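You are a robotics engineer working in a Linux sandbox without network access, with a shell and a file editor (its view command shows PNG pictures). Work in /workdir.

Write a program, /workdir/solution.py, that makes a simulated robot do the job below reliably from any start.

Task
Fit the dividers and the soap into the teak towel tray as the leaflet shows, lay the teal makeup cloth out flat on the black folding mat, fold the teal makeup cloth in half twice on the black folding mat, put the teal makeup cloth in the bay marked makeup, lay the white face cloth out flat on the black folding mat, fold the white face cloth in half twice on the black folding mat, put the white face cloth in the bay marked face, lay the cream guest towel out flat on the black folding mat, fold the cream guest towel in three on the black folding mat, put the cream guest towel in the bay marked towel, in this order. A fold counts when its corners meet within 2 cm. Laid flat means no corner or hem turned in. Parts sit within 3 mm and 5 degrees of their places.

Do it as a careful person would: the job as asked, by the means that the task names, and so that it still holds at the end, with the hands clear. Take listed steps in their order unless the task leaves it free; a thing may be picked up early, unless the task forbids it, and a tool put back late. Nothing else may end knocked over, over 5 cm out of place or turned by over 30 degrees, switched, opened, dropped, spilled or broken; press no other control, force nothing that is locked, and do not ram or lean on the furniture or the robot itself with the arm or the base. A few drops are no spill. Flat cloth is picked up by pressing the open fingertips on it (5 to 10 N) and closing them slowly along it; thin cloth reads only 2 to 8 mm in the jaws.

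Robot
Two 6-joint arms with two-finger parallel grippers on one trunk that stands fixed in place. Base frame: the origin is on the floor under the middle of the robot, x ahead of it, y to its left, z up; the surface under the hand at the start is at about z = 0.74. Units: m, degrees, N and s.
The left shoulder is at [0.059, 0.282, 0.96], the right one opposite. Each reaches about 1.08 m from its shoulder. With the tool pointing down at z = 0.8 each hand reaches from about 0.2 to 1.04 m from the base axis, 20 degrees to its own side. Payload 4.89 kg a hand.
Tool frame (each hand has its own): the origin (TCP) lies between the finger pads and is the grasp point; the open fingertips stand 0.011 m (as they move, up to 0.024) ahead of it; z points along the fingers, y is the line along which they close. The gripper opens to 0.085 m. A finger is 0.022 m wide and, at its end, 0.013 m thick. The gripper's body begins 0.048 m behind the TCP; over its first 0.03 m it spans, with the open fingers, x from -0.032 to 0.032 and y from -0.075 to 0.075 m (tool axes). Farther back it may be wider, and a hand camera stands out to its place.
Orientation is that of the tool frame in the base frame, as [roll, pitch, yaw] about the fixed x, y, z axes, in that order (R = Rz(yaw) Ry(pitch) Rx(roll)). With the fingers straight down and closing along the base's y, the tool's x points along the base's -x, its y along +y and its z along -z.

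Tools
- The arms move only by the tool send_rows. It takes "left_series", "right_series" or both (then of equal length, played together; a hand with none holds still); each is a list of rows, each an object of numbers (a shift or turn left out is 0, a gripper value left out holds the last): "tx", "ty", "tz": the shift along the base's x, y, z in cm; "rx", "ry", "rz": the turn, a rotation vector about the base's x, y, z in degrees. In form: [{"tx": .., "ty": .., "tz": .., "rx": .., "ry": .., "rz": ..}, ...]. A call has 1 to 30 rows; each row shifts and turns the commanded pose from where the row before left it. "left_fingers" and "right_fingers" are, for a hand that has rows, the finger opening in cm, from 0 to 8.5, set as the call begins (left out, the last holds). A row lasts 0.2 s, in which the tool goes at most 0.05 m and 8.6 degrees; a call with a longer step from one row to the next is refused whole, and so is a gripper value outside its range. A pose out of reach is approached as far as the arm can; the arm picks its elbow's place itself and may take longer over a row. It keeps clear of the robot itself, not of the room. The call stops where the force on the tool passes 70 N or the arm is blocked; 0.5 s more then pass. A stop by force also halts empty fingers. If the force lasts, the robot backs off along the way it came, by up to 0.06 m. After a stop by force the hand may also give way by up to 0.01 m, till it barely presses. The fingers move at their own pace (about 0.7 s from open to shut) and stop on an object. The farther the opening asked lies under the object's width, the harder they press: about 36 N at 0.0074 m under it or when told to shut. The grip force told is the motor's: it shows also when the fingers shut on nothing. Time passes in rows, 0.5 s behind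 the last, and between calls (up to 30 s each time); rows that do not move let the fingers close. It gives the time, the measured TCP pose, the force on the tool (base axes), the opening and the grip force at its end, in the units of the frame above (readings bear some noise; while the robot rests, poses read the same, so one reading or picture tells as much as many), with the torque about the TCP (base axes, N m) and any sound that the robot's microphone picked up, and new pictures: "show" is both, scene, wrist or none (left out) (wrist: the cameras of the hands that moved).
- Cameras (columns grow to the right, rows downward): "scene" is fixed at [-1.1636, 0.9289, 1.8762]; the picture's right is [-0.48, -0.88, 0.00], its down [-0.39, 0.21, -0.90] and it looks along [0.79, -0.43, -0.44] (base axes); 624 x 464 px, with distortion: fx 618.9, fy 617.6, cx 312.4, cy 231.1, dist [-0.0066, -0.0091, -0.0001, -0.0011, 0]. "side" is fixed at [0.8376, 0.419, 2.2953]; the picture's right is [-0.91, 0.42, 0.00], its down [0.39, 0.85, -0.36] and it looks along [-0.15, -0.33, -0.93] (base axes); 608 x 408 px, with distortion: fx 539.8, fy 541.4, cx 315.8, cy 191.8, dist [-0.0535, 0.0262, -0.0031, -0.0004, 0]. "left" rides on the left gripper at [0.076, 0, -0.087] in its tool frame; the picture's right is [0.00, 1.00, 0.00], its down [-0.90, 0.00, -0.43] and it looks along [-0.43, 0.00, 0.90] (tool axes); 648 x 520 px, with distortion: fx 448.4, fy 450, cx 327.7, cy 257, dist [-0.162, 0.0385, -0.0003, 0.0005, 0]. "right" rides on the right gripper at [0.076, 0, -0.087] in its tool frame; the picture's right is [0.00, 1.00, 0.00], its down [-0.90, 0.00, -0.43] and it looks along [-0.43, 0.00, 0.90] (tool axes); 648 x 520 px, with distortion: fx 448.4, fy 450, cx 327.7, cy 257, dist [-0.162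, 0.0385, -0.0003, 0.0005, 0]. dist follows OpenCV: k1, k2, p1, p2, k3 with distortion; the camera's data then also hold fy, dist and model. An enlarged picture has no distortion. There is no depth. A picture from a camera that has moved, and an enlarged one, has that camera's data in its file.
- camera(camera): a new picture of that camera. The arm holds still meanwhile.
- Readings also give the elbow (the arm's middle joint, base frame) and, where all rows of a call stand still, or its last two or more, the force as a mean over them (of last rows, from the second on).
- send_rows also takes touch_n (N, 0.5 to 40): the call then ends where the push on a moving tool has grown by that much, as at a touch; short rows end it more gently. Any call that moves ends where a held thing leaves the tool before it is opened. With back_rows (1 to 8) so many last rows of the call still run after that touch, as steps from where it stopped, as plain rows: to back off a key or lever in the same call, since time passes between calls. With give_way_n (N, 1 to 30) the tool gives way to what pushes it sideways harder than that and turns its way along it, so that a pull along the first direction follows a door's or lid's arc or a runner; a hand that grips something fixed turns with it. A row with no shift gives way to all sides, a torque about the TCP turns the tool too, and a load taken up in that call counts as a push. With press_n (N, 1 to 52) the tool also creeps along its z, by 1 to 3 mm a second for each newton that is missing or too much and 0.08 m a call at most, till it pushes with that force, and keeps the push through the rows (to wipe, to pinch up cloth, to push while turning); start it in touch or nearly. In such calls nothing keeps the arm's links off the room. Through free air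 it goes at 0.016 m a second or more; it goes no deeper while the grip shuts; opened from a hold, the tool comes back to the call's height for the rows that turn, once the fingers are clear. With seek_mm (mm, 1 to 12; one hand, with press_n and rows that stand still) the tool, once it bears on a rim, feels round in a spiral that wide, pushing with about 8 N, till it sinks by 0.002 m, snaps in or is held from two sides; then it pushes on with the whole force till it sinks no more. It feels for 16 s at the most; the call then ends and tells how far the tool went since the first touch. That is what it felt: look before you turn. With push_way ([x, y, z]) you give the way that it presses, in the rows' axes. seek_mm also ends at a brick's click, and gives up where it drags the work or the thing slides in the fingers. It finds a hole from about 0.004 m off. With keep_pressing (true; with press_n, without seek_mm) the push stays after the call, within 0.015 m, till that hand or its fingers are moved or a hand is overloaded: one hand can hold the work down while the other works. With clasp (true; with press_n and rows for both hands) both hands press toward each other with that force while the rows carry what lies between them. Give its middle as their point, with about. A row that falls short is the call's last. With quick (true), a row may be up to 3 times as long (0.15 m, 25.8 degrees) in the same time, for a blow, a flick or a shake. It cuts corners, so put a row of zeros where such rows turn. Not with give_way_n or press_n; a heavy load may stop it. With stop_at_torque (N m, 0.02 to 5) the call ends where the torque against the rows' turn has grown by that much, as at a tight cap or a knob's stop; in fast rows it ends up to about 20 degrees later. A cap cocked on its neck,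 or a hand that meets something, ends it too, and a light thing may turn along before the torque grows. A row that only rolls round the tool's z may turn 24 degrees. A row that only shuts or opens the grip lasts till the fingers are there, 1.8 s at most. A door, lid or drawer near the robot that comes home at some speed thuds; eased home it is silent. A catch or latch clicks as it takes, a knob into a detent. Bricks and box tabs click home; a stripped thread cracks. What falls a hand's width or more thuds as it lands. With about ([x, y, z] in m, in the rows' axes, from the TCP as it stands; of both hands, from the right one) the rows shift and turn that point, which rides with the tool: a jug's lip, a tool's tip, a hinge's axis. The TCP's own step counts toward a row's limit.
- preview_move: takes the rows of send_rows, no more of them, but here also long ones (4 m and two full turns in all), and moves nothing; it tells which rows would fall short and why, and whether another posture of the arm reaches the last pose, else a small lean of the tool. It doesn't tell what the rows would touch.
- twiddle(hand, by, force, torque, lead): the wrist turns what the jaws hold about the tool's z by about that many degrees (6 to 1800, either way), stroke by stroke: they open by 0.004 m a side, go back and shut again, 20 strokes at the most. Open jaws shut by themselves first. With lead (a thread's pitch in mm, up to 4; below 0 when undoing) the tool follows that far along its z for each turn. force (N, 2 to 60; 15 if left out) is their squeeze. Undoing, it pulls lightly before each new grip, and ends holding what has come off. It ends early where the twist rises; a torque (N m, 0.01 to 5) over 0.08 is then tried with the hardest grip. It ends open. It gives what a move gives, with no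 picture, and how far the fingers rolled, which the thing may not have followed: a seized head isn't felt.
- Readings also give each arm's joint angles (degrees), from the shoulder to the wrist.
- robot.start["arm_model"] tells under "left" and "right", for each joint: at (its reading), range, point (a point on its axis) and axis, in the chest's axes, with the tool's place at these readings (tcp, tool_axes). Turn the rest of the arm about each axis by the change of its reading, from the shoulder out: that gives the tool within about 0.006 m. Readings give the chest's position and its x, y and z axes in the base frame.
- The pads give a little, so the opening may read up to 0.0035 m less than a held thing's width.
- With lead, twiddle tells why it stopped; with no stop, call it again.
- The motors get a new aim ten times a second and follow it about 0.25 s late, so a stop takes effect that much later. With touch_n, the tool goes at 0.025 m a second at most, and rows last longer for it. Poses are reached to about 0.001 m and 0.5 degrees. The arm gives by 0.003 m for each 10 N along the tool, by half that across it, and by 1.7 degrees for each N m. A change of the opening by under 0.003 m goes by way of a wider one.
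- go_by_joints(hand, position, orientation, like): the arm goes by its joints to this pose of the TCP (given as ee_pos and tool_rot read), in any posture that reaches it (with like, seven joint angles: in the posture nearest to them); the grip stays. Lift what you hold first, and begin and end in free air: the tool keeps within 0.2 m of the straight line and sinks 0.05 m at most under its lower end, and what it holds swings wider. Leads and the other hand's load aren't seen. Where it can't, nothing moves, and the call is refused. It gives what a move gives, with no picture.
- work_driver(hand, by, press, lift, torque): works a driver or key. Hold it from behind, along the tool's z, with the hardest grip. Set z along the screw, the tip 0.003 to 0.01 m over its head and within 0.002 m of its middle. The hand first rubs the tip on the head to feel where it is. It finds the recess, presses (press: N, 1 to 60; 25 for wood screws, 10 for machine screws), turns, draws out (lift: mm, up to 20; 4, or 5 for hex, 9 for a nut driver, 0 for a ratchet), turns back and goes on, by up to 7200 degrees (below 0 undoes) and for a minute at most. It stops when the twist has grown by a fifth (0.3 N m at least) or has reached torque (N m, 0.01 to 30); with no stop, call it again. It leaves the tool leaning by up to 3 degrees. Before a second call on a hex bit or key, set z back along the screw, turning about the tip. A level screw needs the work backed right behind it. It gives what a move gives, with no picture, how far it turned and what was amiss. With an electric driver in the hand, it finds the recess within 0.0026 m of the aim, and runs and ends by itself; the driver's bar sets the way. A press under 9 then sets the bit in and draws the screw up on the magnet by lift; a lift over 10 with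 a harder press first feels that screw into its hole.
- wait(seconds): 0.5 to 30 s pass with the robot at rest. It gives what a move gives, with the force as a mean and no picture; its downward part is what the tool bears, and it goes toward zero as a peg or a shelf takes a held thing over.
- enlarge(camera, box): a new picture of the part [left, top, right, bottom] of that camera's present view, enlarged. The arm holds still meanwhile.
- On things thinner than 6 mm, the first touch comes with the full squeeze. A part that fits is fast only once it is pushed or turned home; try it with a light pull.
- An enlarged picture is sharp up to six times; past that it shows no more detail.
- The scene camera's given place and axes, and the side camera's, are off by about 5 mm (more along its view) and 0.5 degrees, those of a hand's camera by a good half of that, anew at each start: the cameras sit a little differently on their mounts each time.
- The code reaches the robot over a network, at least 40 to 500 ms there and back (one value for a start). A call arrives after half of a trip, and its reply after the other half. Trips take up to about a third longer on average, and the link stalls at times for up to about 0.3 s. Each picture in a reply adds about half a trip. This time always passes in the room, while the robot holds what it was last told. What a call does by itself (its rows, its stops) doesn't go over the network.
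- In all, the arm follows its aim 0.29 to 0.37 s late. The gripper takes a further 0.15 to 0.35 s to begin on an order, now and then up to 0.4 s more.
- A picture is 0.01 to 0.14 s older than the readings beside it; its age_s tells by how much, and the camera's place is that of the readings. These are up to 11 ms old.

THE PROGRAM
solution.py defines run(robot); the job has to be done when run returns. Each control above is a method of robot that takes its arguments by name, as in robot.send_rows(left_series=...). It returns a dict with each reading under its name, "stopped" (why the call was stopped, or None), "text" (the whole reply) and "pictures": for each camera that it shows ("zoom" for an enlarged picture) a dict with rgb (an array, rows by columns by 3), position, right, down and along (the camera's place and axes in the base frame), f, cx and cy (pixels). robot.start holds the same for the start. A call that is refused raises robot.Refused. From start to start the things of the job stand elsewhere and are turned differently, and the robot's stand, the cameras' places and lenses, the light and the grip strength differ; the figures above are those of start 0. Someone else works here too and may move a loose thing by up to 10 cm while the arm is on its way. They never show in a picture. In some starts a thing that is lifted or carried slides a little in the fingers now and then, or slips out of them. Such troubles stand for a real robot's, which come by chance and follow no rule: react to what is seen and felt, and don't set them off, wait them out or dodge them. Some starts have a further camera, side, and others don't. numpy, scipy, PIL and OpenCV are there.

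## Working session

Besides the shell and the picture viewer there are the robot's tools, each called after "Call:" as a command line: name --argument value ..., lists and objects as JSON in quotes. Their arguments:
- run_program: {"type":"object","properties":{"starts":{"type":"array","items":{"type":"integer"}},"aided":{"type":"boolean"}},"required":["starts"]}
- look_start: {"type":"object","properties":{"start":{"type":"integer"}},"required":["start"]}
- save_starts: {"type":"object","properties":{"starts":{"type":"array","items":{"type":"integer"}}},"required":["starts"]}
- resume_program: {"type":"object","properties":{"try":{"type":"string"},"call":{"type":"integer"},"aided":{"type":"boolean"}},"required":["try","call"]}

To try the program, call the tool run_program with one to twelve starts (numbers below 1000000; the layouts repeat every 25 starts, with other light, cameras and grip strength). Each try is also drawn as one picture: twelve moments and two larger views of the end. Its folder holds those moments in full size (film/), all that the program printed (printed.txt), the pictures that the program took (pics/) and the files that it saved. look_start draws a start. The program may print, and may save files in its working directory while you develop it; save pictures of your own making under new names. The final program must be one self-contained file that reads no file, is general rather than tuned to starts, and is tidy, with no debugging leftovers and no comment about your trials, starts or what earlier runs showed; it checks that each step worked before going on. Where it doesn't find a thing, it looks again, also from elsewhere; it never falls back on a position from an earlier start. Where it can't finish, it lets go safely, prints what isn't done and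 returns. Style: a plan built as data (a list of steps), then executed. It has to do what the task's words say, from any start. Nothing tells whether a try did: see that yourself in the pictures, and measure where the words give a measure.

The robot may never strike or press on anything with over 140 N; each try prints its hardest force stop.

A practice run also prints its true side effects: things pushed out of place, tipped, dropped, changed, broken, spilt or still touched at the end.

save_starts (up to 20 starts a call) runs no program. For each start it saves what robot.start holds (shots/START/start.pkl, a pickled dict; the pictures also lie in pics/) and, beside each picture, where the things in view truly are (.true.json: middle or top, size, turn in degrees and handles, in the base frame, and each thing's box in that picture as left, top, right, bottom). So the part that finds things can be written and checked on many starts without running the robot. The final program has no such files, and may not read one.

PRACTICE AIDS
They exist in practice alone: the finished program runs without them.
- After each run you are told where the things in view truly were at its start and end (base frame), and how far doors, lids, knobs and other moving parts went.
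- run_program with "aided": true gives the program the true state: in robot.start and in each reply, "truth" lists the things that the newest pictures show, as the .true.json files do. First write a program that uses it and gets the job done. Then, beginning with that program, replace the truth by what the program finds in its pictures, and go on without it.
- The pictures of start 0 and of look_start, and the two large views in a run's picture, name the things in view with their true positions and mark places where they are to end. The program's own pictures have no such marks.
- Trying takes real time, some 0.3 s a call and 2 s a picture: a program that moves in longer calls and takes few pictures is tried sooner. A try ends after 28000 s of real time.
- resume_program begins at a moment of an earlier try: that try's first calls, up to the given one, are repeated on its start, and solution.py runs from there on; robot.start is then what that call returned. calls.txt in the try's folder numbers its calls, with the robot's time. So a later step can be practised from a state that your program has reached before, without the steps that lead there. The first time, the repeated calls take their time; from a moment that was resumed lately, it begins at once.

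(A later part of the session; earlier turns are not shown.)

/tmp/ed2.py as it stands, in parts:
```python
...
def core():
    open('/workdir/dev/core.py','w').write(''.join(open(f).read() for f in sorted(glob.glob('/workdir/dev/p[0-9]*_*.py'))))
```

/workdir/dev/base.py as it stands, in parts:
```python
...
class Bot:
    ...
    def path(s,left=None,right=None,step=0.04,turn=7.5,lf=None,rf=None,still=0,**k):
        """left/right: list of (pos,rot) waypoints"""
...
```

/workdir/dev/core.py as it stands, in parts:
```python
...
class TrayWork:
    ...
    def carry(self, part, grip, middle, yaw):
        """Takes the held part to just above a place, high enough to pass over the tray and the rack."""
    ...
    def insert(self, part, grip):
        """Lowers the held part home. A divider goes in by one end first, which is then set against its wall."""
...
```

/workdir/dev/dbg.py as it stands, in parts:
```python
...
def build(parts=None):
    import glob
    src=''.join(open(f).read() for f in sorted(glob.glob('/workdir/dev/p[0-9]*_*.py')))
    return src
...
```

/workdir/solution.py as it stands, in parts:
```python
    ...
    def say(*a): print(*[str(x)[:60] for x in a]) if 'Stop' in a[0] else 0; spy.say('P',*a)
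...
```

```bash
cd /workdir; cat dev/p5_cloth.py | sed -n 361,700p
```

```text
        self.pinch({hand: shifted(leaned(hand, q, way(q[3])), z=-0.055)}, 0.045)
        stops = [(point, TRAY_RIM + 0.8 * length), (self.mat - 0.13 * Y, TRAY_RIM + 0.8 * length), (self.mat + 0.1 * Y, MAT + 0.02)]
        self.arms.go({hand: [leaned(hand, pose(xy, z, q[3])) for xy, z in stops]}, speed=0.16)
        self.rise(self.release(0.035))

    def drag_out(self, cloth, blob):
        """Hangs the cloth from one outlying point and trails it onto the mat, which leaves a corner at its tail.

        Where stretching it between its farthest tips has shown no hem, the point is taken from its flank."""
        arms, hand, length = self.arms, "left", np.linalg.norm(cloth.size)
        along = way(np.clip(72 + heading(self.mat), 65, 100))

        def worth(tip):
            point, inward, angle = tip
            astride = self.on_mat(point, 0) != self.on_mat(point + 0.07 * inward, 0)
            return (np.linalg.norm(point - blob.middle) - 0.001 * abs(angle - 85) + 0.04 * self.dice.random()
                    - 3 * max(0, np.linalg.norm(point - shoulder(hand)[:2]) - 0.92) - (self.tray.distance(point) < 0.06)
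                    - 0.5 * (self.last_move == "drag") * (point - blob.middle) @ along - 0.04 * astride)

        point, inward, _ = max(flanks_of(blob) if self.last_move == "stretch" else tips_of(blob), key=worth)
        note("drag_out", point)
        q = pose(point + 0.036 * inward, MAT + 0.07, wrap(heading(inward) + 30, 180) - 30)
        self.pinch({hand: shifted(leaned(hand, q, way(q[3])), z=-0.07)}, 0.05, least=0.0016)
        q = arms.aim[hand]
        start = self.lane(0.0, 0.03) - (0.01, 0) - 0.165 * along
        end = start + along * (length - 0.04)
        yaw = np.clip(wrap(heading(-along) + q[3] - heading(inward) + 30) - 30, -150, 120)
        arms.go({hand: [leaned(hand, pose(q[:2] - (0.04, 0), TABLE + length * 0.8, q[3])),
                        leaned(hand, pose(start, MAT + length, yaw)),
                        leaned(hand, pose(end - 0.06 * along, MAT + 0.04, yaw)),
                        leaned(hand, pose(end, MAT + 0.012, yaw))]})
        self.rise(self.release(0.035))

    def plan_spread(self, cloth, blob, hem, lengthwise, flip):
        """How to hang the cloth from two points of a hem and trail it onto the mat.

        It is trailed along the mat's length or across it, and with flip it lands with its other face up."""
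        drop = sum(cloth.size) - hem.full if hem.full else 0.9 * np.linalg.norm(cloth.size)
        spare = 0 if lengthwise else MAT_HALF[1] - (hem.full or hem.length) / 2 - 0.018
        lane = self.lane(min(spare, 0.03 * bool(hem.full)), min(spare, 0.07))
        turn = 0 if hem.full else np.clip(1.1 * heading(self.mat), -25, 25)
        laid = drop if lengthwise else min(drop, 0.29)

        def stations(hold):
            sense = np.sign(way(hold.angle - 90) @ hem.inward) * (1 if flip else -1)
            angle = 90 + (90 * sense if lengthwise else turn)
            hold.forward = f = way(angle - 90) * sense
            end = lane + f * (laid / 2 - 0.04)
            start = end - f * min(drop + 0.02, 0.31)
            hold.stations = [station(hold.middle + 0.3 * drop * hem.inward, MAT + 0.7 * drop, hold.angle, slack=0.008),
                             station((hold.middle + start) / 2, MAT + drop + 0.03, (hold.angle + angle) / 2, slack=0.008),
                             station(start, MAT + drop + 0.01, angle), station(end - 0.05 * f, MAT + 0.05, angle),
                             station(end, MAT + (0.01 if hem.full else 0.028), angle)]
            return hold.stations

        opening = 0.034 if hem.worth else 0.044
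        insets = [max(np.clip(0.1 * (hem.full or hem.length), 0.013, 0.024), 1.4 * blunt + 0.012) for blunt in hem.blunt]
        ends = [hem.start + insets[0] * hem.along, hem.end - insets[1] * hem.along]
        if hem.worth:
            ends = [blob.exit(p + 0.02 * hem.inward, -hem.inward) + (opening / 2 - BEYOND) * hem.inward for p in ends]
        hold, route = best_route(*ends, stations)
        if not all(map(self.clears_tray, route[0][0].values())):
            raise Trouble("the hem lies too near the tray")
        return hold, route, opening

    def spread(self, hem, hold, route, opening):
        """Carries out such a plan. A hem that lies short of its length is drawn taut on the way."""
        arms = self.arms
        note("spread", hem.start, hem.end, round(hem.length, 3), hem.full, round(hold.angle), hold.twists, hold.forward, [len(leg) for leg in route])
        self.pinch(route[0][0], opening, hem.inward, 1.5 * bool(hem.worth))
        give = hem.full - 0.006 - hem.length if hem.full else 0 if hem.worth else 0.08
        slack = int(give > 0.012)
        if slack:
            arms.go(tracks(route[1:2]))
            apart = {h: shifted(q, SIDE[h] * way(hold.angle) * (give + 0.008) / 2) for h, q in route[1][-1].items()}
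            if all(in_reach(h, q) for h, q in apart.items()):
                taut = arms.go(apart, speed=0.015, touch_n=2.5)
                hold.span = np.linalg.norm((arms.aim["left"] - arms.aim["right"])[:2]) - 0.004 * taut
                note("stretched", taut, hold.span, give)
                route = hold.route(hold.stations) or route
        arms.go(tracks(route[1 + slack:4]), rest=3)
        arms.go(tracks(route[4:]), speed=0.16)
        self.led = hold.forward
        if hem.full:
            self.brush_out(hold.forward, 0.0073, 0.065)
        else:
            self.rise(self.release(0.05))

    def mend_corner(self, sheet, index, under):
        """Turns a corner back out: one that lies under by rolling it free, one that lies on top by stroking it off."""
        arms, corner, flap = self.arms, sheet.corners[index], max(sheet.blunt[index], 0.01)
        hand, inward = "left" if corner[1] > 0 else "right", unit(sheet.middle - corner)

        def at(depth, height):
            q = leaned(hand, pose(corner + depth * inward, MAT + 0.05, -45 * SIDE[hand]))
            return shifted(q, z=height + edge_drop(q) - 0.05)

        first = flap + 0.004 if under else 2 * flap + 0.018
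        note("mend", under, index, corner, at(first, 0)[4:])
        self.approach({hand: at(first, 0.05)}, 0)
        arms.go({hand: at(first, 0.006 if under else 0.0045)}, speed=0.1)
        if under:
            arms.stay([hand], 3, press_n=5)
            slides = [shifted(arms.aim[hand], t * inward) for t in (2 * flap + 0.004, 2 * flap + 0.0045, -0.003)]
            arms.go({hand: slides}, speed=0.03, press_n=5, rest=4)
        else:
            arms.go({hand: at(0.003, 0.0045)}, speed=0.04)
            arms.stay([hand], 10, press_n=7)
        self.rise([hand])

    def spreads(self, cloth, blob):
        """The hems worth taking, each with a way to trail it, the most promising first."""
        options = []
        for hem in hems_of(blob, cloth):
            worth = hem.worth + 0.04 * self.dice.random() + 0.08 * ((hem.full or 0) > cloth.size[0])
            if self.led is not None:
                worth += -0.35 * (hem.inward @ self.led < -0.7) + 0.04 * (bool(hem.full) and hem.inward @ self.led > 0.7)
            if worth > 0.11:
                turns = (True, False) if hem.full and hem.full < cloth.size[1] else (False,)
                options += [(worth - 0.08 * k - 0.06 * (not flip), hem, lengthwise, flip)
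                            for k, lengthwise in enumerate(turns) for flip in (True, False)]
        options = [option[1:] for option in sorted(options, key=lambda option: -option[0])[:12]]
        far = max(itertools.combinations([point + 0.01 * inward for point, inward, _ in tips_of(blob)], 2),
                  key=lambda pair: np.linalg.norm(pair[0] - pair[1]) + 0.03 * self.dice.random(), default=None)
        if far and np.linalg.norm(far[0] - far[1]) > 0.2 and self.last_move != "stretch":
            options.append((Hem(*far, None), False, True))
        return options

    def unfold(self, cloth, blob, afresh):
        """One move that should leave the cloth flatter; returns its kind."""
        if self.tray.distance(blob.middle) < 0.01:
            self.fetch(cloth, blob)
            return "fetch"
        for hem, lengthwise, flip in () if afresh else self.spreads(cloth, blob):
            try:
                plan = self.plan_spread(cloth, blob, hem, lengthwise, flip)
            except Trouble:
                note("no route", hem.start, hem.end, lengthwise, flip)
                continue
            note("plan", lengthwise, flip)
            self.spread(hem, *plan)
            return "whole" if hem.full else "part" if hem.worth else "stretch"
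        self.led = None
        self.drag_out(cloth, blob)
        return "drag"

    def lay_flat(self, cloth):
        """Looks and unfolds in turn until the outline is the flat cloth's. Where that stalls it begins afresh."""
        self.last_move = self.led = None
        best, stalls, ease, failures, mends, streak = 0.0, 0, 0.0, 0, 0, 0
        for move in range(40):
            self.arms.check_limits()
            blob = self.look(cloth)
            sheet, spread = Sheet(blob), blob.area / np.prod(cloth.size)
            note("STATE", "mend" if streak else self.last_move, round(spread, 3), 1000 * sheet.sides, 1000 * sheet.diagonals, 1000 * sheet.dents, 1000 * sheet.blunt, 1000 * (sheet.middle - self.mat), sheet.tips)
            roughly_flat = self.on_mat(sheet.corners) and sheet.is_spread(cloth, 0.016)
            if roughly_flat and sheet.is_flat(cloth, ease) and (not sheet.turned.any() or mends >= 12):
                return (f"{move} moves, sides {millimetres(sheet.sides)}, "
                        f"corners rounded by {millimetres(sheet.blunt)}, {100 * spread:.0f} % of its area")
            ease = min(ease + 0.001 * roughly_flat, MOST_EASE)
            if spread > best + 0.04 or spread > 0.8 or self.last_move == "drag":
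                best, stalls = spread, 0
            try:
                if roughly_flat and sheet.turned.any() and sheet.blunt.max() < 0.022 and streak < 3:
                    mends, streak = mends + 1, streak + 1
                    for index in np.flatnonzero(sheet.turned):
                        self.mend_corner(sheet, index, under=streak != 2)
                    snap(None, "mend")
                else:
                    self.last_move = self.unfold(cloth, blob, stalls >= 4 or np.linalg.norm(blob.middle - self.mat) > 0.23)
                    self.places[cloth] = self.mat
                    stalls, failures, streak = stalls + 1, 0, 0
                    snap(None, self.last_move)
            except Trouble as trouble:
                print(f"   {trouble}")
                snap(None, "fail")
                stalls, failures = stalls + 0.5, failures + 1
                self.recover()
                if failures >= 10:
                    raise Hopeless(f"the {cloth.name} can't be lifted")
        raise Trouble("it won't lie flat")

    # -- folding

    def fold_in_half(self, cloth):
        """Lifts the middle line with both hands, lets the halves hang and lays them down together."""
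        sheet = self.seen_flat(cloth)
        f, half = -SIDE[self.better_hand] * Y, sheet.size[1] / 2
        goal = self.lane(0.03, 0.06) - 0.004 * X
        end = goal + f * (half / 2 - 0.015)

        def stations(hold):
            angle = hold.angle + wrap(-hold.angle, 180)
            return [station(hold.middle, MAT + half + 0.02, hold.angle),
                    station(end - f * (half + 0.01), MAT + half + 0.015, angle),
                    station(end - 0.04 * f, MAT + 0.035, angle, -25 * f), station(end, MAT + 0.014, angle, -35 * f)]

        reach = sheet.x * (sheet.size[0] / 2 - 0.022) + 0.0025 * f
        self.lay_crease(best_route(sheet.middle + reach, sheet.middle - reach, stations)[1], f)
        self.places[cloth] = goal
        snap(None, "fold1")
        return f"sides {millimetres(self.seen_halved(cloth).sides)}"

    def fold_again(self, cloth):
        """Scoops up both layers of the far end, unrolls them onto the near end and slides them into line with it."""
        sheet, hand = self.seen_halved(cloth), self.better_hand
        f, depth, yaw = -sheet.x, scoop_depth(FOLD_SCOOP), heading(sheet.x) - 90 * SIDE[hand]
        far, near = (np.mean([sheet.blob.exit(sheet.middle + s * 0.048 * sheet.y, d) for s in (1, -1)], 0) for d in (-f, f))
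        start, end = far + depth * f, near - (depth + 0.004) * f
        rise = 0.45 * np.linalg.norm(end - start) + 0.004
        arc = [leaned(hand, pose(start + t * (end - start), MAT + z, yaw), way(yaw))
               for t, z in ((0, 0), (0.15, 0.72 * rise), (0.48, 1.05 * rise), (0.8, 0.72 * rise), (1, 0.016))]
        note("again", [q[3:] for q in arc])
        self.pinch({hand: arc[0]}, FOLD_SCOOP, f, 2.5, 3)
        self.arms.go({hand: arc[1:]}, speed=0.1)
        self.brush_out(f, 0.0093, 0.1)
        self.places[cloth] = (sheet.middle + near) / 2
        snap(None, "fold2")
        for slides in range(4):
            folded = Sheet(self.look(cloth, 0.3))
            over = overshoot(sheet, folded)
            note("OVER", slides, 1000 * over, 1000 * folded.sides, 1000 * (folded.middle - self.mat))
            if np.abs(over).max() < 0.008 + 0.002 * slides:
                return f"ends {millimetres(over)} apart after {slides} slides, {Sheet.describe(*self.seen_folded(cloth))}"
            if slides == 3 or np.abs(over).max() > 0.055 or not folded.measures(cloth.folded, 0.03):
                raise Undone(f"its ends are {millimetres(over)} apart and its sides {millimetres(folded.sides)}")
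            self.slide_top(folded, over)
            snap(None, "slid")

    def slide_top(self, folded, over):
        """Rolls the second crease along, by sliding the upper layers under two fingertips."""
        arms, hand = self.arms, self.better_hand
        place = folded.middle + folded.x * (0.03 if over.mean() > 0 else -0.015)
        q = leaned(hand, pose(place, MAT + 0.05, heading(folded.x)), folded.x)
        self.approach({hand: q}, 0.06)
        arms.go({hand: shifted(q, z=edge_drop(q) - drawn_back(0.06) - 0.042)}, speed=0.1)
        arms.stay([hand], 4, press_n=3)
        turn = np.degrees((over[1] - over[0]) / folded.size[1])
        arms.go({hand: arms.aim[hand] + pose(over.mean() * folded.x, 0, turn)}, speed=0.02, rest=1, press_n=3)
        self.rise([hand])

    def fold_in_three(self, cloth):
        """Lifts the line a third of the way along and lays it on the other end, so that the towel lies in a Z."""
        sheet = self.seen_flat(cloth)
        f, third = -SIDE[self.better_hand] * sheet.y, sheet.size[1] / 3
        line = sheet.middle - f * third / 2
        crease = line + f * third

        def stations(hold):
            angle = hold.angle + 1.3 * SIDE[self.better_hand]
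            return [station(line + f * third * 0.3, MAT + third * 0.7, hold.angle),
                    station(crease - f * 0.005, MAT + third - 0.008, hold.angle),
                    station(crease + f * (third - 0.015) * 0.7, MAT + third * 0.6, angle),
                    station(crease + f * (third - 0.02), MAT + 0.018, angle, -25 * f)]

        ends = [sheet.blob.exit(line, s * sheet.x) - 0.022 * s * sheet.x for s in (1, -1)]
        self.lay_crease(best_route(*ends, stations)[1], f)
        self.places[cloth] = crease + f * third / 2
        snap(None, "fold3")
        return Sheet.describe(*self.seen_folded(cloth))

    # -- putting away

    def stow(self, cloth):
        self.trays.find_tray()
        if self.tray.distance(self.places[cloth]) > 0:
            self.carry_to_bay(cloth)
        return self.check_bay(cloth)

    def carry_to_bay(self, cloth):
        """Scoops up one end of the folded cloth, carries it hanging and trails it into its bay."""
        arms, hand, depth = self.arms, "right", scoop_depth(STOW_SCOOP)
        snap(None, "pick")
        sheet = self.seen_folded(cloth, 0.012)[0]
        length = sheet.size[0]
        near_room = sheet.middle[0] - length / 2 - (self.mat[0] - MAT_HALF[0])
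        inward = sheet.x if cloth is CREAM and near_room > 0.012 else -sheet.x
        q = pose(sheet.blob.exit(sheet.middle, -inward) + depth * inward, MAT + 0.06, heading(sheet.x) + 90)
        self.pinch({hand: shifted(leaned(hand, q, way(q[3])), z=-0.06)}, STOW_SCOOP, inward, 3, 3, 0.0028)
        f, yaw, hang = -np.sign(inward[0]) * way(self.tray.yaw), self.tray.yaw + 90, length - depth + 0.01
        bay, high = self.tray.at(*cloth.bay), TRAY_RIM + hang + 0.025
        tail = bay - f * length / 2
        over, end = tail + 0.05 * f, tail + hang * f
        stages = [(0.12, 0, [(q[:2] + 0.3 * hang * inward, MAT + 0.7 * hang, q[3]), (q[:2] + 0.5 * hang * inward, high, q[3])]),
                  (0.16, 2, [((q[:2] + over) / 2, high, yaw), (over, high, yaw)]),
                  (0.08, 0, [(over, TRAY_FLOOR + hang + 0.028, yaw), (tail + 0.012 * f, TRAY_FLOOR + hang + 0.022, yaw),
                             (tail + 0.012 * f, TRAY_FLOOR + hang + 0.002, yaw),
                             (end - 0.035 * f, TRAY_FLOOR + 0.037, yaw), (end, TRAY_FLOOR + 0.011, yaw)])]
        for speed, rest, stops in stages:
            if arms.width(hand) < HELD:
                raise Undone("it slipped from the fingers")
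            arms.go({hand: [leaned(hand, pose(*stop)) for stop in stops]}, speed=speed, rest=rest)
            self.places[cloth] = stops[-1][0]
        self.rise(self.release(0.034))
        snap(None, "bay")

    def check_bay(self, cloth):
        bay = self.tray.at(*cloth.bay)
        view = self.eyes.view("right", bay - (0.015, 0), 0.3 + 0.5 * cloth.folded[0], 0, TRAY_FLOOR)
        chart = Chart(view, bay, (0.24, 0.36), TRAY_FLOOR + 0.006)
        blob = self.patch(chart, cloth)
        snap("bay", bay, cloth)
        if not blob or (blob.mask & ~chart.box(bay, np.add(cloth.bay_half, 0.008), self.tray.yaw)).sum() > 100:
            raise Undone("it does not lie within its bay")
        sheet = Sheet(blob)
        offset = blob.deepest_edge(sheet.corners if cloth is CREAM else sheet.corners[1:3])
        note("BAY", 1000 * sheet.sides, 1000 * sheet.dents, 1000 * sheet.blunt, offset, 1000 * (sheet.middle - bay))
        if not sheet.measures(cloth.folded - 0.008 * X, (0.022, 0.018)) or offset > MOST_OFFSET:
            raise Undone(f"it has not stayed neatly folded ({sheet.describe(offset)})")
        self.stowed.append(cloth)
        return sheet.describe(offset)
```

```bash
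cd /workdir; cat > dev/build.py <<'EOF'
import glob,re,ast,sys
src=''.join(open(f).read() for f in sorted(glob.glob('/workdir/dev/p[0-9]*_*.py')))
for name in ('note','draw','snap'):
    src,n=re.subn(r'def %s\(.*\):\n    pass\n\n\n'%name,'',src); assert n==1
src=re.sub(r'^ *(note|draw|snap)\(.*\)\n','',src,flags=re.M)
src=re.sub(r'\n{4,}','\n\n\n',src)
assert not re.search(r'\b(note|draw|snap)\(',src)
tree=ast.parse(src)
out=sys.argv[1] if len(sys.argv)>1 else '/workdir/solution.py'
open(out,'w').write(src)
# unused names
loads={n.id for n in ast.walk(tree) if isinstance(n,ast.Name) and isinstance(n.ctx,ast.Load)}|{n.attr for n in ast.walk(tree) if isinstance(n,ast.Attribute) and isinstance(n.ctx,ast.Load)}
for n in ast.walk(tree):
    if isinstance(n,(ast.FunctionDef,ast.ClassDef)) and n.name not in loads and not n.name.startswith('__') and n.name!='run': print('unused def',n.name)
    if isinstance(n,ast.Attribute) and isinstance(n.ctx,ast.Store) and n.attr not in loads: print('unused attr',n.attr)
    if isinstance(n,ast.FunctionDef):
        l={m.id for m in ast.walk(n) if isinstance(m,ast.Name) and isinstance(m.ctx,ast.Load)}
        s={m.id for m in ast.walk(n) if isinstance(m,ast.Name) and isinstance(m.ctx,ast.Store)}|{a.arg for a in n.args.args}
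        if s-l-{'_','self'}: print('unused in',n.name,s-l-{'_','self'})
for n in tree.body:
    if isinstance(n,ast.Assign):
        for m in ast.walk(n):
            if isinstance(m,ast.Name) and isinstance(m.ctx,ast.Store) and m.id not in loads: print('unused const',m.id)
    if isinstance(n,(ast.Import,ast.ImportFrom)):
        for a in n.names:
            if a.name not in loads: print('unused import',a.name)
# undefined names
import builtins
defs={n.name for n in ast.walk(tree) if isinstance(n,(ast.FunctionDef,ast.ClassDef))}|{n.id for n in ast.walk(tree) if isinstance(n,ast.Name) and isinstance(n.ctx,ast.Store)}|{a.arg for n in ast.walk(tree) if isinstance(n,ast.arguments) for a in n.args+[x for x in (n.vararg,n.kwarg) if x]}|{a.asname or a.name for n in ast.walk(tree) if isinstance(n,(ast.Import,ast.ImportFrom)) for a in n.names}|{n.name for n in ast.walk(tree) if isinstance(n,ast.ExceptHandler)}
print('undefined',{n.id for n in ast.walk(tree) if isinstance(n,ast.Name)}-defs-set(dir(builtins)))
print(len(src.splitlines()),'lines; longest',max(map(len,src.splitlines())))
EOF
python dev/build.py /tmp/clean.py
python - <<'EOF'
s=open('/workdir/dev/driver.txt').read()
s=s.replace("; G=core.GENTLE","").replace("        k[0]+=1; core.GENTLE=G if k[0]%3 else core.FIRM; spy.say('VAR',{'gentle':len(core.GENTLE)}); return carry(w,cloth)","        return carry(w,cloth)").replace("core.TIME_LIMIT=1850; ","")
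open('/workdir/dev/driver.txt','w').write(s)
EOF
cp dev/driver.txt solution.py; python -c "
import sys; sys.path.insert(0,'/tmp'); import ed2; ed2.core()"
nproc; for s in 1 2 14 11 0 7; do (cd /tmp/x_start$s && python /tmp/fk4.py > out.txt 2>&1) & done; wait; for s in 1 2 14 11 0 7; do cd /tmp/x_start$s; tail -n 4 out.txt; grep -c EXC log.txt; done; grep '# P' /tmp/x_start1/log.txt | cut -c1-200
```

```text
unused in spot {'tray'}
unused import numpy
undefined set()
1787 lines; longest 132
2
464 s, failed: put the white face cloth in its bay: test
696 s, failed: fold the white face cloth in half again: its ends are -19, 4 mm apart and i
971 s, done: take the hands clear
1 [0.645 0.28 ] noroute 2 t 970.8 cpu 127
0
462 s, failed: put the white face cloth in its bay: test
913 s, done: take the hands clear
2 [ 0.645 -0.22 ] noroute 3 t 912.6 cpu 124
0
475 s, failed: put the white face cloth in its bay: test
936 s, done: take the hands clear
14 [ 0.695 -0.17 ] noroute 1 t 936.0 cpu 114
0
409 s, failed: fold the teal makeup cloth in half again: its ends are -21, 6 mm apart and 
754 s, failed: put the white face cloth in its bay: test
1200 s, done: take the hands clear
11 [ 0.495 -0.07 ] noroute 0 t 1199.8 cpu 115
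0
451 s, failed: put the white face cloth in its bay: test
701 s, failed: fold the white face cloth in half again: its ends are 8, -26 mm apart and i
1010 s, done: take the hands clear
0 [ 0.595 -0.07 ] noroute 0 t 1009.8 cpu 123
0
458 s, failed: put the white face cloth in its bay: test
916 s, done: take the hands clear
7 [ 0.545 -0.02 ] noroute 0 t 916.0 cpu 108
0
# P 0 s, done: find the mat and calibrate the hand cameras
# P 0 s, done: fit the long divider
# P 0 s, done: fit the short divider
# P 0 s, done: fit the soap
# P 129 s, done: lay the teal makeup cloth out flat (5 moves, sides 245, 245, 245, 245 mm, corners rounded by 1, 1, 1, 1 mm, 97 % of its area)
# P 153 s, done: fold the teal makeup cloth in half (sides 245, 123, 245, 123 mm)
# P 207 s, done: fold the teal makeup cloth in half again (ends -6, -9 mm apart after 3 slides, sides 123, 123, 123, 123 mm, layers 0 mm apart)
# P 235 s, done: put the teal makeup cloth in its bay
# P 359 s, done: lay the white face cloth out flat (5 moves, sides 245, 245, 245, 245 mm, corners rounded by 1, 1, 1, 1 mm, 97 % of its area)
# P 383 s, done: fold the white face cloth in half (sides 245, 123, 245, 123 mm)
# P 437 s, done: fold the white face cloth in half again (ends -13, -1 mm apart after 3 slides, sides 123, 123, 123, 123 mm, layers 0 mm apart)
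# P 464 s, failed: put the white face cloth in its bay: test
# P 619 s, done: lay the white face cloth out flat (6 moves, sides 245, 245, 245, 245 mm, corners rounded by 1, 1, 1, 1 mm, 97 % of its area)
# P 643 s, done: fold the white face cloth in half (sides 245, 123, 245, 123 mm)
# P 696 s, failed: fold the white face cloth in half again: its ends are -19, 4 mm apart and its sides 123, 123, 123, 123 mm
# P 701 s, done: lay the white face cloth out flat (0 moves, sides 245, 245, 245, 245 mm, corners rounded by 1, 1, 1, 1 mm, 97 % of its area)
# P 725 s, done: fold the white face cloth in half (sides 245, 123, 245, 123 mm)
# P 761 s, done: fold the white face cloth in half again (ends -5, -9 mm apart after 1 slides, sides 123, 123, 123, 123 mm, layers 0 mm apart)
# P 788 s, done: put the white face cloth in its bay
# P 915 s, done: lay the cream guest towel out flat (5 moves, sides 245, 320, 245, 320 mm, corners rounded by 1, 1, 1, 1 mm, 97 % of its area)
# P 938 s, done: fold the cream guest towel in three (sides 245, 109, 245, 109 mm, layers 0 mm apart)
# P 969 s, done: put the cream guest towel in its bay
# P 971 s, done: take the hands clear
```

```bash
cd /workdir; cat dev/p2_vision.py dev/p3_eyes.py
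```

```text
# ---------------------------------------------------------------- seeing

TABLE = 0.74

# Hand-camera pixels that the open fingers and the gripper cover, as parts of the picture's size.
GRIPPER_SHADOW = [[(0, 0.76), (0.10, 0.68), (0.19, 0.58), (0.29, 0.58), (0.30, 0.72), (0.24, 0.96), (0, 1)],
                  [(1, 0.76), (0.91, 0.68), (0.82, 0.58), (0.72, 0.58), (0.70, 0.72), (0.77, 0.96), (1, 1)],
                  [(0, 0.95), (1, 0.95), (1, 1), (0, 1)]]


class View:
    """One picture with its camera. Colours are (brightness, red, blue) logs against the table's."""

    def __init__(self, picture, mount=np.zeros(6)):
        self.rgb = picture["rgb"]
        self.told = (np.array(picture["position"], float),
                     Rotation.from_matrix([picture["right"], picture["down"], picture["along"]]))
        self.place, self.axes = self.camera(mount)
        self.focal = np.array([picture["f"], picture.get("fy", picture["f"])], float)
        self.centre = np.array([picture["cx"], picture["cy"]], float)
        self.dist = np.array(picture.get("dist", np.zeros(5)), float)
        self.size = np.array(self.rgb.shape[1::-1])
        hidden = np.zeros(self.rgb.shape[:2], np.uint8)
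        for outline in GRIPPER_SHADOW:
            cv2.fillPoly(hidden, [(np.array(outline) * self.size).astype(np.int32)], 1)
        self.clear = hidden == 0
        smooth = log_colours(cv2.GaussianBlur(self.rgb.astype(np.float32), (0, 0), 3))[self.clear]
        smooth = smooth[smooth[:, 0] > np.log(35)]
        table = np.median(smooth[smooth[:, 2] >= np.quantile(smooth[:, 2], 0.85)], axis=0)
        table = np.median(smooth[np.abs(smooth - table)[:, 1:].max(1) < 0.045], axis=0)
        self.colour = log_colours(cv2.GaussianBlur(self.rgb.astype(np.float32), (0, 0), 0.7)) - table

    def camera(self, mount):
        """The camera's place and axes, corrected by a shift and a turn on its mount."""
        place, turn = self.told
        return place + turn.inv().apply(mount[:3]), (Rotation.from_rotvec(mount[3:]) * turn).as_matrix()

    def pixels(self, points):
        local = (np.asarray(points, float) - self.place) @ self.axes.T
        x, y = np.moveaxis(local[..., :2] / np.maximum(local[..., 2:], 1e-3), -1, 0)
        k1, k2, p1, p2, k3 = self.dist
        r = np.minimum(x * x + y * y, 2.0)
        gain = 1 + r * (k1 + r * (k2 + r * k3))
        bent = np.stack([x * gain + 2 * p1 * x * y + p2 * (r + 2 * x * x),
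                         y * gain + p1 * (r + 2 * y * y) + 2 * p2 * x * y], -1)
        return bent * self.focal + self.centre

    def sample(self, points):
        """Colours at a grid of points in space, and whether each is in clear view."""
        uv = self.pixels(points).astype(np.float32)
        colour = cv2.remap(self.colour, uv, None, cv2.INTER_LINEAR)
        return colour, cv2.remap(self.clear.astype(np.uint8), uv, None, cv2.INTER_NEAREST) > 0

    def edges(self, points, outward, contrast, reach):
        """Where the contrast falls most steeply near each point: which points have such an edge, and its rays."""
        steps = np.linspace(-reach - 0.002, reach + 0.002, 2 * int((reach + 0.002) / 0.00025) + 1)
        lines = points[:, None] + steps[:, None] * outward[:, None]
        shade = cv2.remap(self.rgb.astype(np.float32) @ np.float32(contrast), self.pixels(lines).astype(np.float32),
                          None, cv2.INTER_CUBIC)
        pixel = np.linalg.norm(points.mean(0) - self.place) / self.focal[0]
        fall = -ndimage.gaussian_filter1d(shade, max(2, 0.9 * pixel / 0.00025), axis=1, order=1)
        best = 6 + fall[:, 6:-6].argmax(1)
        before, peak, after = (fall[np.arange(len(points)), best + k] for k in (-1, 0, 1))
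        offset = steps[best] + 0.00025 * np.clip((after - before) / (4 * peak - 2 * before - 2 * after + 1e-9), -1, 1)
        good = self.sample(lines)[1].all(1) & (peak * pixel / 0.00025 > 3.5) & (peak >= np.maximum(before, after))
        return good, ((points + offset[:, None] * outward - self.place) @ self.axes.T)[good]


def log_colours(rgb):
    r, g, b = np.moveaxis(np.log(rgb + 2), -1, 0)
    return np.stack([g, r - g, b - g], -1)


class Chart:
    """A view redrawn from straight above on a level plane: rows run along x, columns along y."""

    def __init__(self, view, middle, half, z, cell=0.001):
        self.cell = cell
        self.origin = np.asarray(middle, float) - half
        rows, columns = (2 * np.asarray(half) / cell).astype(int)
        self.xy = self.origin + cell * np.moveaxis(np.mgrid[:rows, :columns], 0, -1)
        colour, self.seen = view.sample(np.dstack([self.xy, np.full((rows, columns), z)]))
        self.light, self.red, self.blue = np.moveaxis(colour, -1, 0)

    def box(self, middle, half, yaw=0.0):
        d = self.xy - middle
        return (np.abs(d @ way(yaw)) < half[0]) & (np.abs(d @ way(yaw + 90)) < half[1])

    def blobs(self, mask, least, trim=0.003, bridge=0.003):
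        """The mask's filled patches of at least that area, the largest first."""
        mask = (mask & self.seen).astype(np.uint8)
        for operation, size in ((cv2.MORPH_OPEN, trim), (cv2.MORPH_CLOSE, bridge)):
            n = int(size / self.cell) | 1
            mask = cv2.morphologyEx(mask, operation, cv2.getStructuringElement(cv2.MORPH_ELLIPSE, (n, n)))
        contours = cv2.findContours(mask, cv2.RETR_EXTERNAL, cv2.CHAIN_APPROX_NONE)[0]
        found = [Blob(self, c) for c in contours if cv2.contourArea(c) * self.cell ** 2 > least]
        return sorted(found, key=lambda blob: -blob.area)


class Blob:
    """A patch on a chart; its outline runs anticlockwise as seen from above."""

    def __init__(self, chart, contour):
        self.chart = chart
        self.mask = cv2.drawContours(np.zeros(chart.seen.shape, np.uint8), [contour], -1, 1, -1) > 0
        self.area = self.mask.sum() * chart.cell ** 2
        self.middle = chart.xy[self.mask].mean(0)
        points = chart.origin + chart.cell * contour[:, 0, ::-1]
        if cv2.contourArea(points.astype(np.float32), True) < 0:
            points = points[::-1]
        points = ndimage.gaussian_filter1d(points, 1.0, axis=0, mode="wrap")
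        ring = np.vstack([points, points[:1]])
        walked = np.append(0, np.cumsum(np.linalg.norm(np.diff(ring, axis=0), axis=1)))
        marks = np.arange(0, walked[-1], 0.001)
        self.outline = np.stack([np.interp(marks, walked, ring[:, k]) for k in (0, 1)], -1)
        self.whole = not (self.mask & ~ndimage.binary_erosion(chart.seen, iterations=3)).any()

    def depths(self):
        """How far inside the outline each cell of the chart lies."""
        return ndimage.distance_transform_edt(self.mask) * self.chart.cell

    def deepest_edge(self, corners, reach=0.05):
        """How far inside the outline, straight in from those corners, an upper layer's edge shows as a thin dark line."""
        xx, yy, xy = (ndimage.gaussian_filter(self.chart.light, 1.2, order=o) for o in ((2, 0), (0, 2), (1, 1)))
        dark = (xx + yy) / 2 + np.hypot((xx - yy) / 2, xy)
        lines = ndimage.label((dark > 0.014) & self.mask, np.ones((3, 3)))[0]
        sizes = np.bincount(lines.ravel())
        depths, distances = self.depths(), np.linalg.norm(self.chart.xy[..., None, :] - corners, axis=-1).min(-1)
        inward = distances < np.minimum(reach, np.sqrt(2) * depths + 0.003)
        return depths[inward & (lines > 0) & (sizes[lines] > 30)].max(initial=0)

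    def angles(self, span):
        """The outline's inner angle at each of its points, between the points so many millimetres to either side."""
        ahead, behind = (np.roll(self.outline, shift, 0) - self.outline for shift in (-span, span))
        return (heading(behind.T) - heading(ahead.T)) % 360

    def exit(self, start, direction):
        """The last point of the outline on a line through the start."""
        near = self.outline[np.abs((self.outline - start) @ across(direction)) < 0.004]
        return start + direction * ((near - start) @ direction).max(initial=0)

    def rectangle(self):
        """Corners of the tightest rectangle round the patch, anticlockwise."""
        corners = cv2.boxPoints(cv2.minAreaRect((1000 * self.outline).astype(np.float32))) / 1000
        return corners.astype(float)[np.argsort([heading(c - corners.mean(0)) for c in corners])]


def is_wood(c):
    return (c.red > 0.17) & (c.red - c.blue > 0.47)


def is_tray(c):
    """The tray's wood, also where it gleams, and its labels."""
    return (c.red > 0.26) | (c.blue < -0.42) | ((c.red > 0.2) & (c.light < 0))


def is_teal(c):
    return (c.red < -0.06) & (c.red + c.blue < -0.2)


def is_pale(c):
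    return (c.red > 0.07) & (c.red < 0.36) & (c.blue < -0.08) & (c.light - 1.5 * c.blue > 0.25)


def yellowish(c, margin):
    core = ndimage.binary_opening(is_pale(c) & (cv2.GaussianBlur(c.blue, (0, 0), 2) < -0.205), iterations=7)
    return ndimage.binary_dilation(core, iterations=margin)


def is_white(c):
    return is_pale(c) & ~yellowish(c, 6)


def is_cream(c):
    return is_pale(c) & (c.blue > -0.6) & yellowish(c, 25)


def stretch_of(outline, first, last):
    return np.roll(outline, -first, 0)[:(last - first) % len(outline) + 1]


class Line:
    """The straight line through a stretch of outline, but for that part of it at either end."""

    def __init__(self, points, skip=0.1):
        cut = int(skip * len(points))
        middle = points[cut:len(points) - cut].mean(0)
        along = np.linalg.svd(points[cut:len(points) - cut] - middle, full_matrices=False)[2][0]
        self.along = along * np.sign(along @ (points[-1] - points[0]))
        self.start, self.end = (middle + self.along * ((p - middle) @ self.along) for p in (points[0], points[-1]))
        self.length = np.linalg.norm(self.end - self.start)
        self.bend = np.ptp((points - middle) @ across(self.along))

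    def meet(self, other):
        normal = across(other.along)
        return self.end + self.along * ((other.start - self.end) @ normal) / (self.along @ normal or 1e-9)


class Corner:
    """Where two straight sides of an outline meet, and how far short of that point the outline stays."""

    def __init__(self, outline, before, after):
        self.before, self.after = before, after
        self.angle = 180 - wrap(heading(after.along) - heading(before.along))
        self.point = before.meet(after)
        if np.linalg.norm(outline - self.point, axis=1).min() > 0.026 or not 55 < self.angle < 135:
            self.point = (before.end + after.start) / 2
        gaps = np.linalg.norm(outline - self.point, axis=1)
        self.index, self.blunt = gaps.argmin(), gaps.min()
        self.squareness = (np.exp(-((self.angle - 90) / 19) ** 2) * min(1, min(before.length, after.length) / 0.055)
                           * np.interp(self.blunt, (0.005, 0.025), (1, 0.6)))


def corners_of(blob):
    """The outward corners between the straight sides of a patch's outline, in order."""
    outline = blob.outline
    rough = cv2.approxPolyDP((1000 * outline).astype(np.float32), 2, True)[:, 0] / 1000
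    marks = sorted(set(spatial.distance.cdist(rough, outline).argmin(1)))
    while len(marks) > 3:
        joined = [Line(stretch_of(outline, a, b)) for a, b in zip(np.roll(marks, 1), np.roll(marks, -1))]
        bends = [line.bend / (0.004 + 0.025 * line.length) for line in joined]
        if min(bends) > 1:
            break
        del marks[np.argmin(bends)]
    sides = [Line(stretch_of(outline, a, b)) for a, b in zip(marks, np.roll(marks, -1))]
    sides = [side for side in sides if side.length > 0.036]
    corners = [Corner(outline, a, b) for a, b in zip(sides, sides[1:] + sides[:1]) if np.linalg.norm(a.end - b.start) < 0.055]
    return [corner for corner in corners if corner.angle < 155]


def tips_of(blob, span=20):
    """The points at which a patch's outline juts out: each with the way inward and its angle."""
    p, angle = blob.outline, blob.angles(span)
    inward = np.roll(p, -span, 0) + np.roll(p, span, 0) - 2 * p
    sharpest = ndimage.minimum_filter1d(angle, 2 * span - 5, mode="wrap")
    return [(p[i], unit(inward[i]), angle[i]) for i in np.flatnonzero((angle == sharpest) & (angle < 160))]


def flanks_of(blob):
    """The points of a patch's outline that lie farthest to either side of its length, given as tips are."""
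    offsets = blob.outline - blob.middle
    aside = np.linalg.svd(offsets, full_matrices=False)[2][1]
    return [(blob.outline[np.argmax(offsets @ out - 0.1 * np.abs(offsets @ across(out)))], -out, 90) for out in (aside, -aside)]


class Box:
    """An upright box: its middle and turn on the table, its half sizes and the heights of its foot and top."""

    def __init__(self, middle, yaw, half, foot, top):
        self.middle, self.yaw, self.half, self.foot, self.top = np.array(middle, float), yaw, np.array(half), foot, top
        self.support = 0.0

    def at(self, along, aside=0.0):
        return self.middle + along * way(self.yaw) + aside * way(self.yaw + 90)

    def distance(self, xy):
        local = np.array([way(self.yaw), way(self.yaw + 90)]) @ (xy - self.middle)
        return np.linalg.norm(np.maximum(np.abs(local) - self.half, 0))

    def silhouette(self, eye):
        """Points on the outline that the box shows to a camera, and the side that each belongs to."""
        points, sides = [], []
        for side in range(4):
            out, reach, span = way(self.yaw + 90 * side), self.half[side % 2], self.half[1 - side % 2]
            z = self.foot if (eye[:2] - self.middle) @ out > reach else self.top
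            for t in np.linspace(-1, 1, max(8, int(span / 0.003))) * (0.95 * span - 0.0015):
                points.append([*(self.middle + reach * out + t * across(out)), z])
                sides.append(side)
        return np.array(points), np.array(sides)

    def fit(self, views, contrast, reaches=(0.01, 0.004, 0.002), mounts=None):
        """Moves the box onto the edges that the views show.

        With mounts, one for each view, these are corrected too. Sets support: the part of the outline found."""
        free = [] if mounts is None else list({id(m): m for m in mounts}.values())
        for reach in reaches:
            found, total = [], 0
            for view in views:
                points, sides = self.silhouette(view.place)
                outward = np.c_[way(self.yaw + 90 * sides).T, np.zeros(len(sides))]
                good, rays = view.edges(points, outward, contrast, reach)
                found.append((rays, points[good, 2], sides[good]))
                total += view.sample(points[None])[1].sum()

            def misses(values):
                for k, mount in enumerate(free):
                    mount[:] = values[3 + 6 * k:9 + 6 * k] / 1000
                gaps = [(values[:3] - guess[:3]) / 100, values[3:] / 10]
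                for k, (view, (rays, z, sides)) in enumerate(zip(views, found)):
                    if free:
                        view.place, view.axes = view.camera(mounts[k])
                    sight = rays @ view.axes
                    xy = view.place[:2] + sight[:, :2] * ((z - view.place[2]) / sight[:, 2])[:, None]
                    out = way(values[2] + 90 * sides).T
                    gaps.append(((1000 * xy - values[:2]) * out).sum(1) - 1000 * self.half[sides % 2])
                return np.concatenate(gaps)

            guess = np.concatenate([1000 * self.middle, [self.yaw], *(1000 * m for m in free)])
            values = optimize.least_squares(misses, guess, loss="cauchy", f_scale=200 * reach, max_nfev=40).x
            self.gaps = misses(values)[len(values):]
            self.middle, self.yaw = values[:2] / 1000, values[2]
        self.support = (np.abs(self.gaps) < 1.2).sum() / max(total, 1)
        sides = np.concatenate([sides for _, _, sides in found])
        for side in (0, 1):
            ahead, behind = (self.gaps[sides == side + k] for k in (0, 2))
            if min(len(ahead), len(behind)) > 2:
                self.middle += way(self.yaw + 90 * side) * (np.median(ahead) - np.median(behind)) / 2000
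        return self


def best_place(chart, pattern, yaws, allowed=True):
    """Where a pattern suits the chart best: its score, middle and turn.

    The pattern lists masks, each with the half sizes of the rectangle it should fill and of a hole in that."""
    size = int(max(np.linalg.norm(outer) for _, outer, _ in pattern) / chart.cell) + 1
    xy = chart.cell * np.moveaxis(np.mgrid[-size:size + 1, -size:size + 1], 0, -1)
    best = (-1.0, None, None)
    for yaw in yaws:
        local = np.abs(xy @ np.array([way(yaw), way(yaw + 90)]).T)
        score = 0
        for mask, outer, hole in pattern:
            part = np.float32((local < outer).all(-1) & ~(local < hole).all(-1))
            score += cv2.filter2D(np.where(chart.seen, mask, np.float32(0.5)), -1, part / part.sum(),
                                  borderType=cv2.BORDER_CONSTANT)
        score = ndimage.uniform_filter(score, 3) * allowed / len(pattern)
        index = np.unravel_index(score.argmax(), score.shape)
        if score[index] > best[0]:
            best = (float(score[index]), chart.xy[index], float(yaw))
    return best


def ringed(mask, half, gap=0.0):
    """The pattern of a rectangle of that mask with none of it round about."""
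    return [(mask, half, 0), (~mask, np.add(half, gap + 0.01), np.add(half, gap))]


def is_mat(c):
    return (c.light < 0.05) & (np.abs(c.red - 0.12) < 0.07) & (np.abs(c.blue + 0.1) < 0.07)


MAT = 0.743
MAT_HALF = np.array([0.145, 0.19])
DARK_ON_BLUE = (0, -0.4, -0.6)
WOOD_ON_BLUE = (0.6, 0, -0.6)


def lookout(hand, target, distance, yaw=0.0, z=TABLE, slant=0.0):
    """The pose in reach from which the clear part of the hand's picture shows the target most steeply."""
    sight = np.array([-0.25, 0, 0.968])
    out = unit(np.asarray(target) - shoulder(hand)[:2])
    for tilt in range(0, 60, 2):
        q = pose((0, 0), 0, yaw, tilt * out + (slant - 14.5) * way(yaw))
        turn = rotation_of(q)
        q[:3] = np.append(target, z) - turn.apply(distance * sight + LENS - (0, 0, TIP))
        if arm_stretch(hand, q) < ARM_LENGTH - 0.01:
            break
    return q


class Eyes:
    """The two hand cameras, and the mat by which they are calibrated."""

    def __init__(self, arms):
        self.arms = arms
        self.mounts = {h: np.zeros(6) for h in HANDS}
        self.mat = np.array([0.6, 0.0])

    def parked(self, hand, *busy):
        """A pose beside the mat and beside the places where the other hand will be busy."""
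        aside = max(SIDE[hand] * xy[1] for xy in (self.mat, *busy)) + 0.42
        return pose((max(self.mat[0] - 0.2, 0.4), SIDE[hand] * min(aside, 0.75)), 1.02, -60 * SIDE[hand])

    def park(self):
        self.arms.travel({h: self.parked(h) for h in HANDS})

    def take(self, hand):
        return View(self.arms.call("camera", camera=hand)["pictures"][hand], self.mounts[hand])

    def view(self, hand, target, *how):
        self.arms.travel({hand: lookout(hand, target, *how), OTHER[hand]: self.parked(OTHER[hand], target)},
                         fingers={hand: WIDE})
        return self.take(hand)

    def find_mat(self):
        targets = [(0.55, 0.0), (0.6, -0.25), (0.6, 0.3)]
        for _ in range(7):
            target = targets.pop(0)
            targets.append(target)
            chart = Chart(self.view("left" if target[1] > -0.02 else "right", target, 0.62), target, (0.36, 0.52), MAT, 0.003)
            score, middle, yaw = best_place(chart, ringed(is_mat(chart), MAT_HALF), range(-12, 13, 3))
            note("mat", score, middle, yaw)
            if score > 0.7 and chart.seen[chart.box(middle, MAT_HALF + 0.02, yaw)].all():
                return Box(middle, yaw, MAT_HALF, TABLE, MAT)
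            if score > 0.55 and np.linalg.norm(middle - target) > 0.02:
                targets.insert(0, middle - (0.02, 0))
        raise Trouble("the mat is not in sight")

    def calibrate(self):
        """Finds the mat, and from several views of its edges how each camera sits on its hand."""
        mat = self.find_mat()
        self.mat = mat.middle
        shots = [(h, self.mat + (-0.03, aside * SIDE[h]), distance, yaw * SIDE[h]) for h in HANDS
                 for aside, distance, yaw in ((-0.09, 0.48, 35), (0.13, 0.40, -15), (0.14, 0.46, -100))]
        views = [self.view(*shot) for shot in shots]
        mat.fit(views, DARK_ON_BLUE, (0.016, 0.006, 0.003, 0.002), [self.mounts[shot[0]] for shot in shots])
        note("calibrated", mat.middle, mat.yaw, mat.support, np.median(np.abs(mat.gaps)), [1000 * m for m in self.mounts.values()])
        if mat.support < 0.5:
            raise Trouble("the mat's edges don't agree between the views")
        self.mat = mat.middle
```

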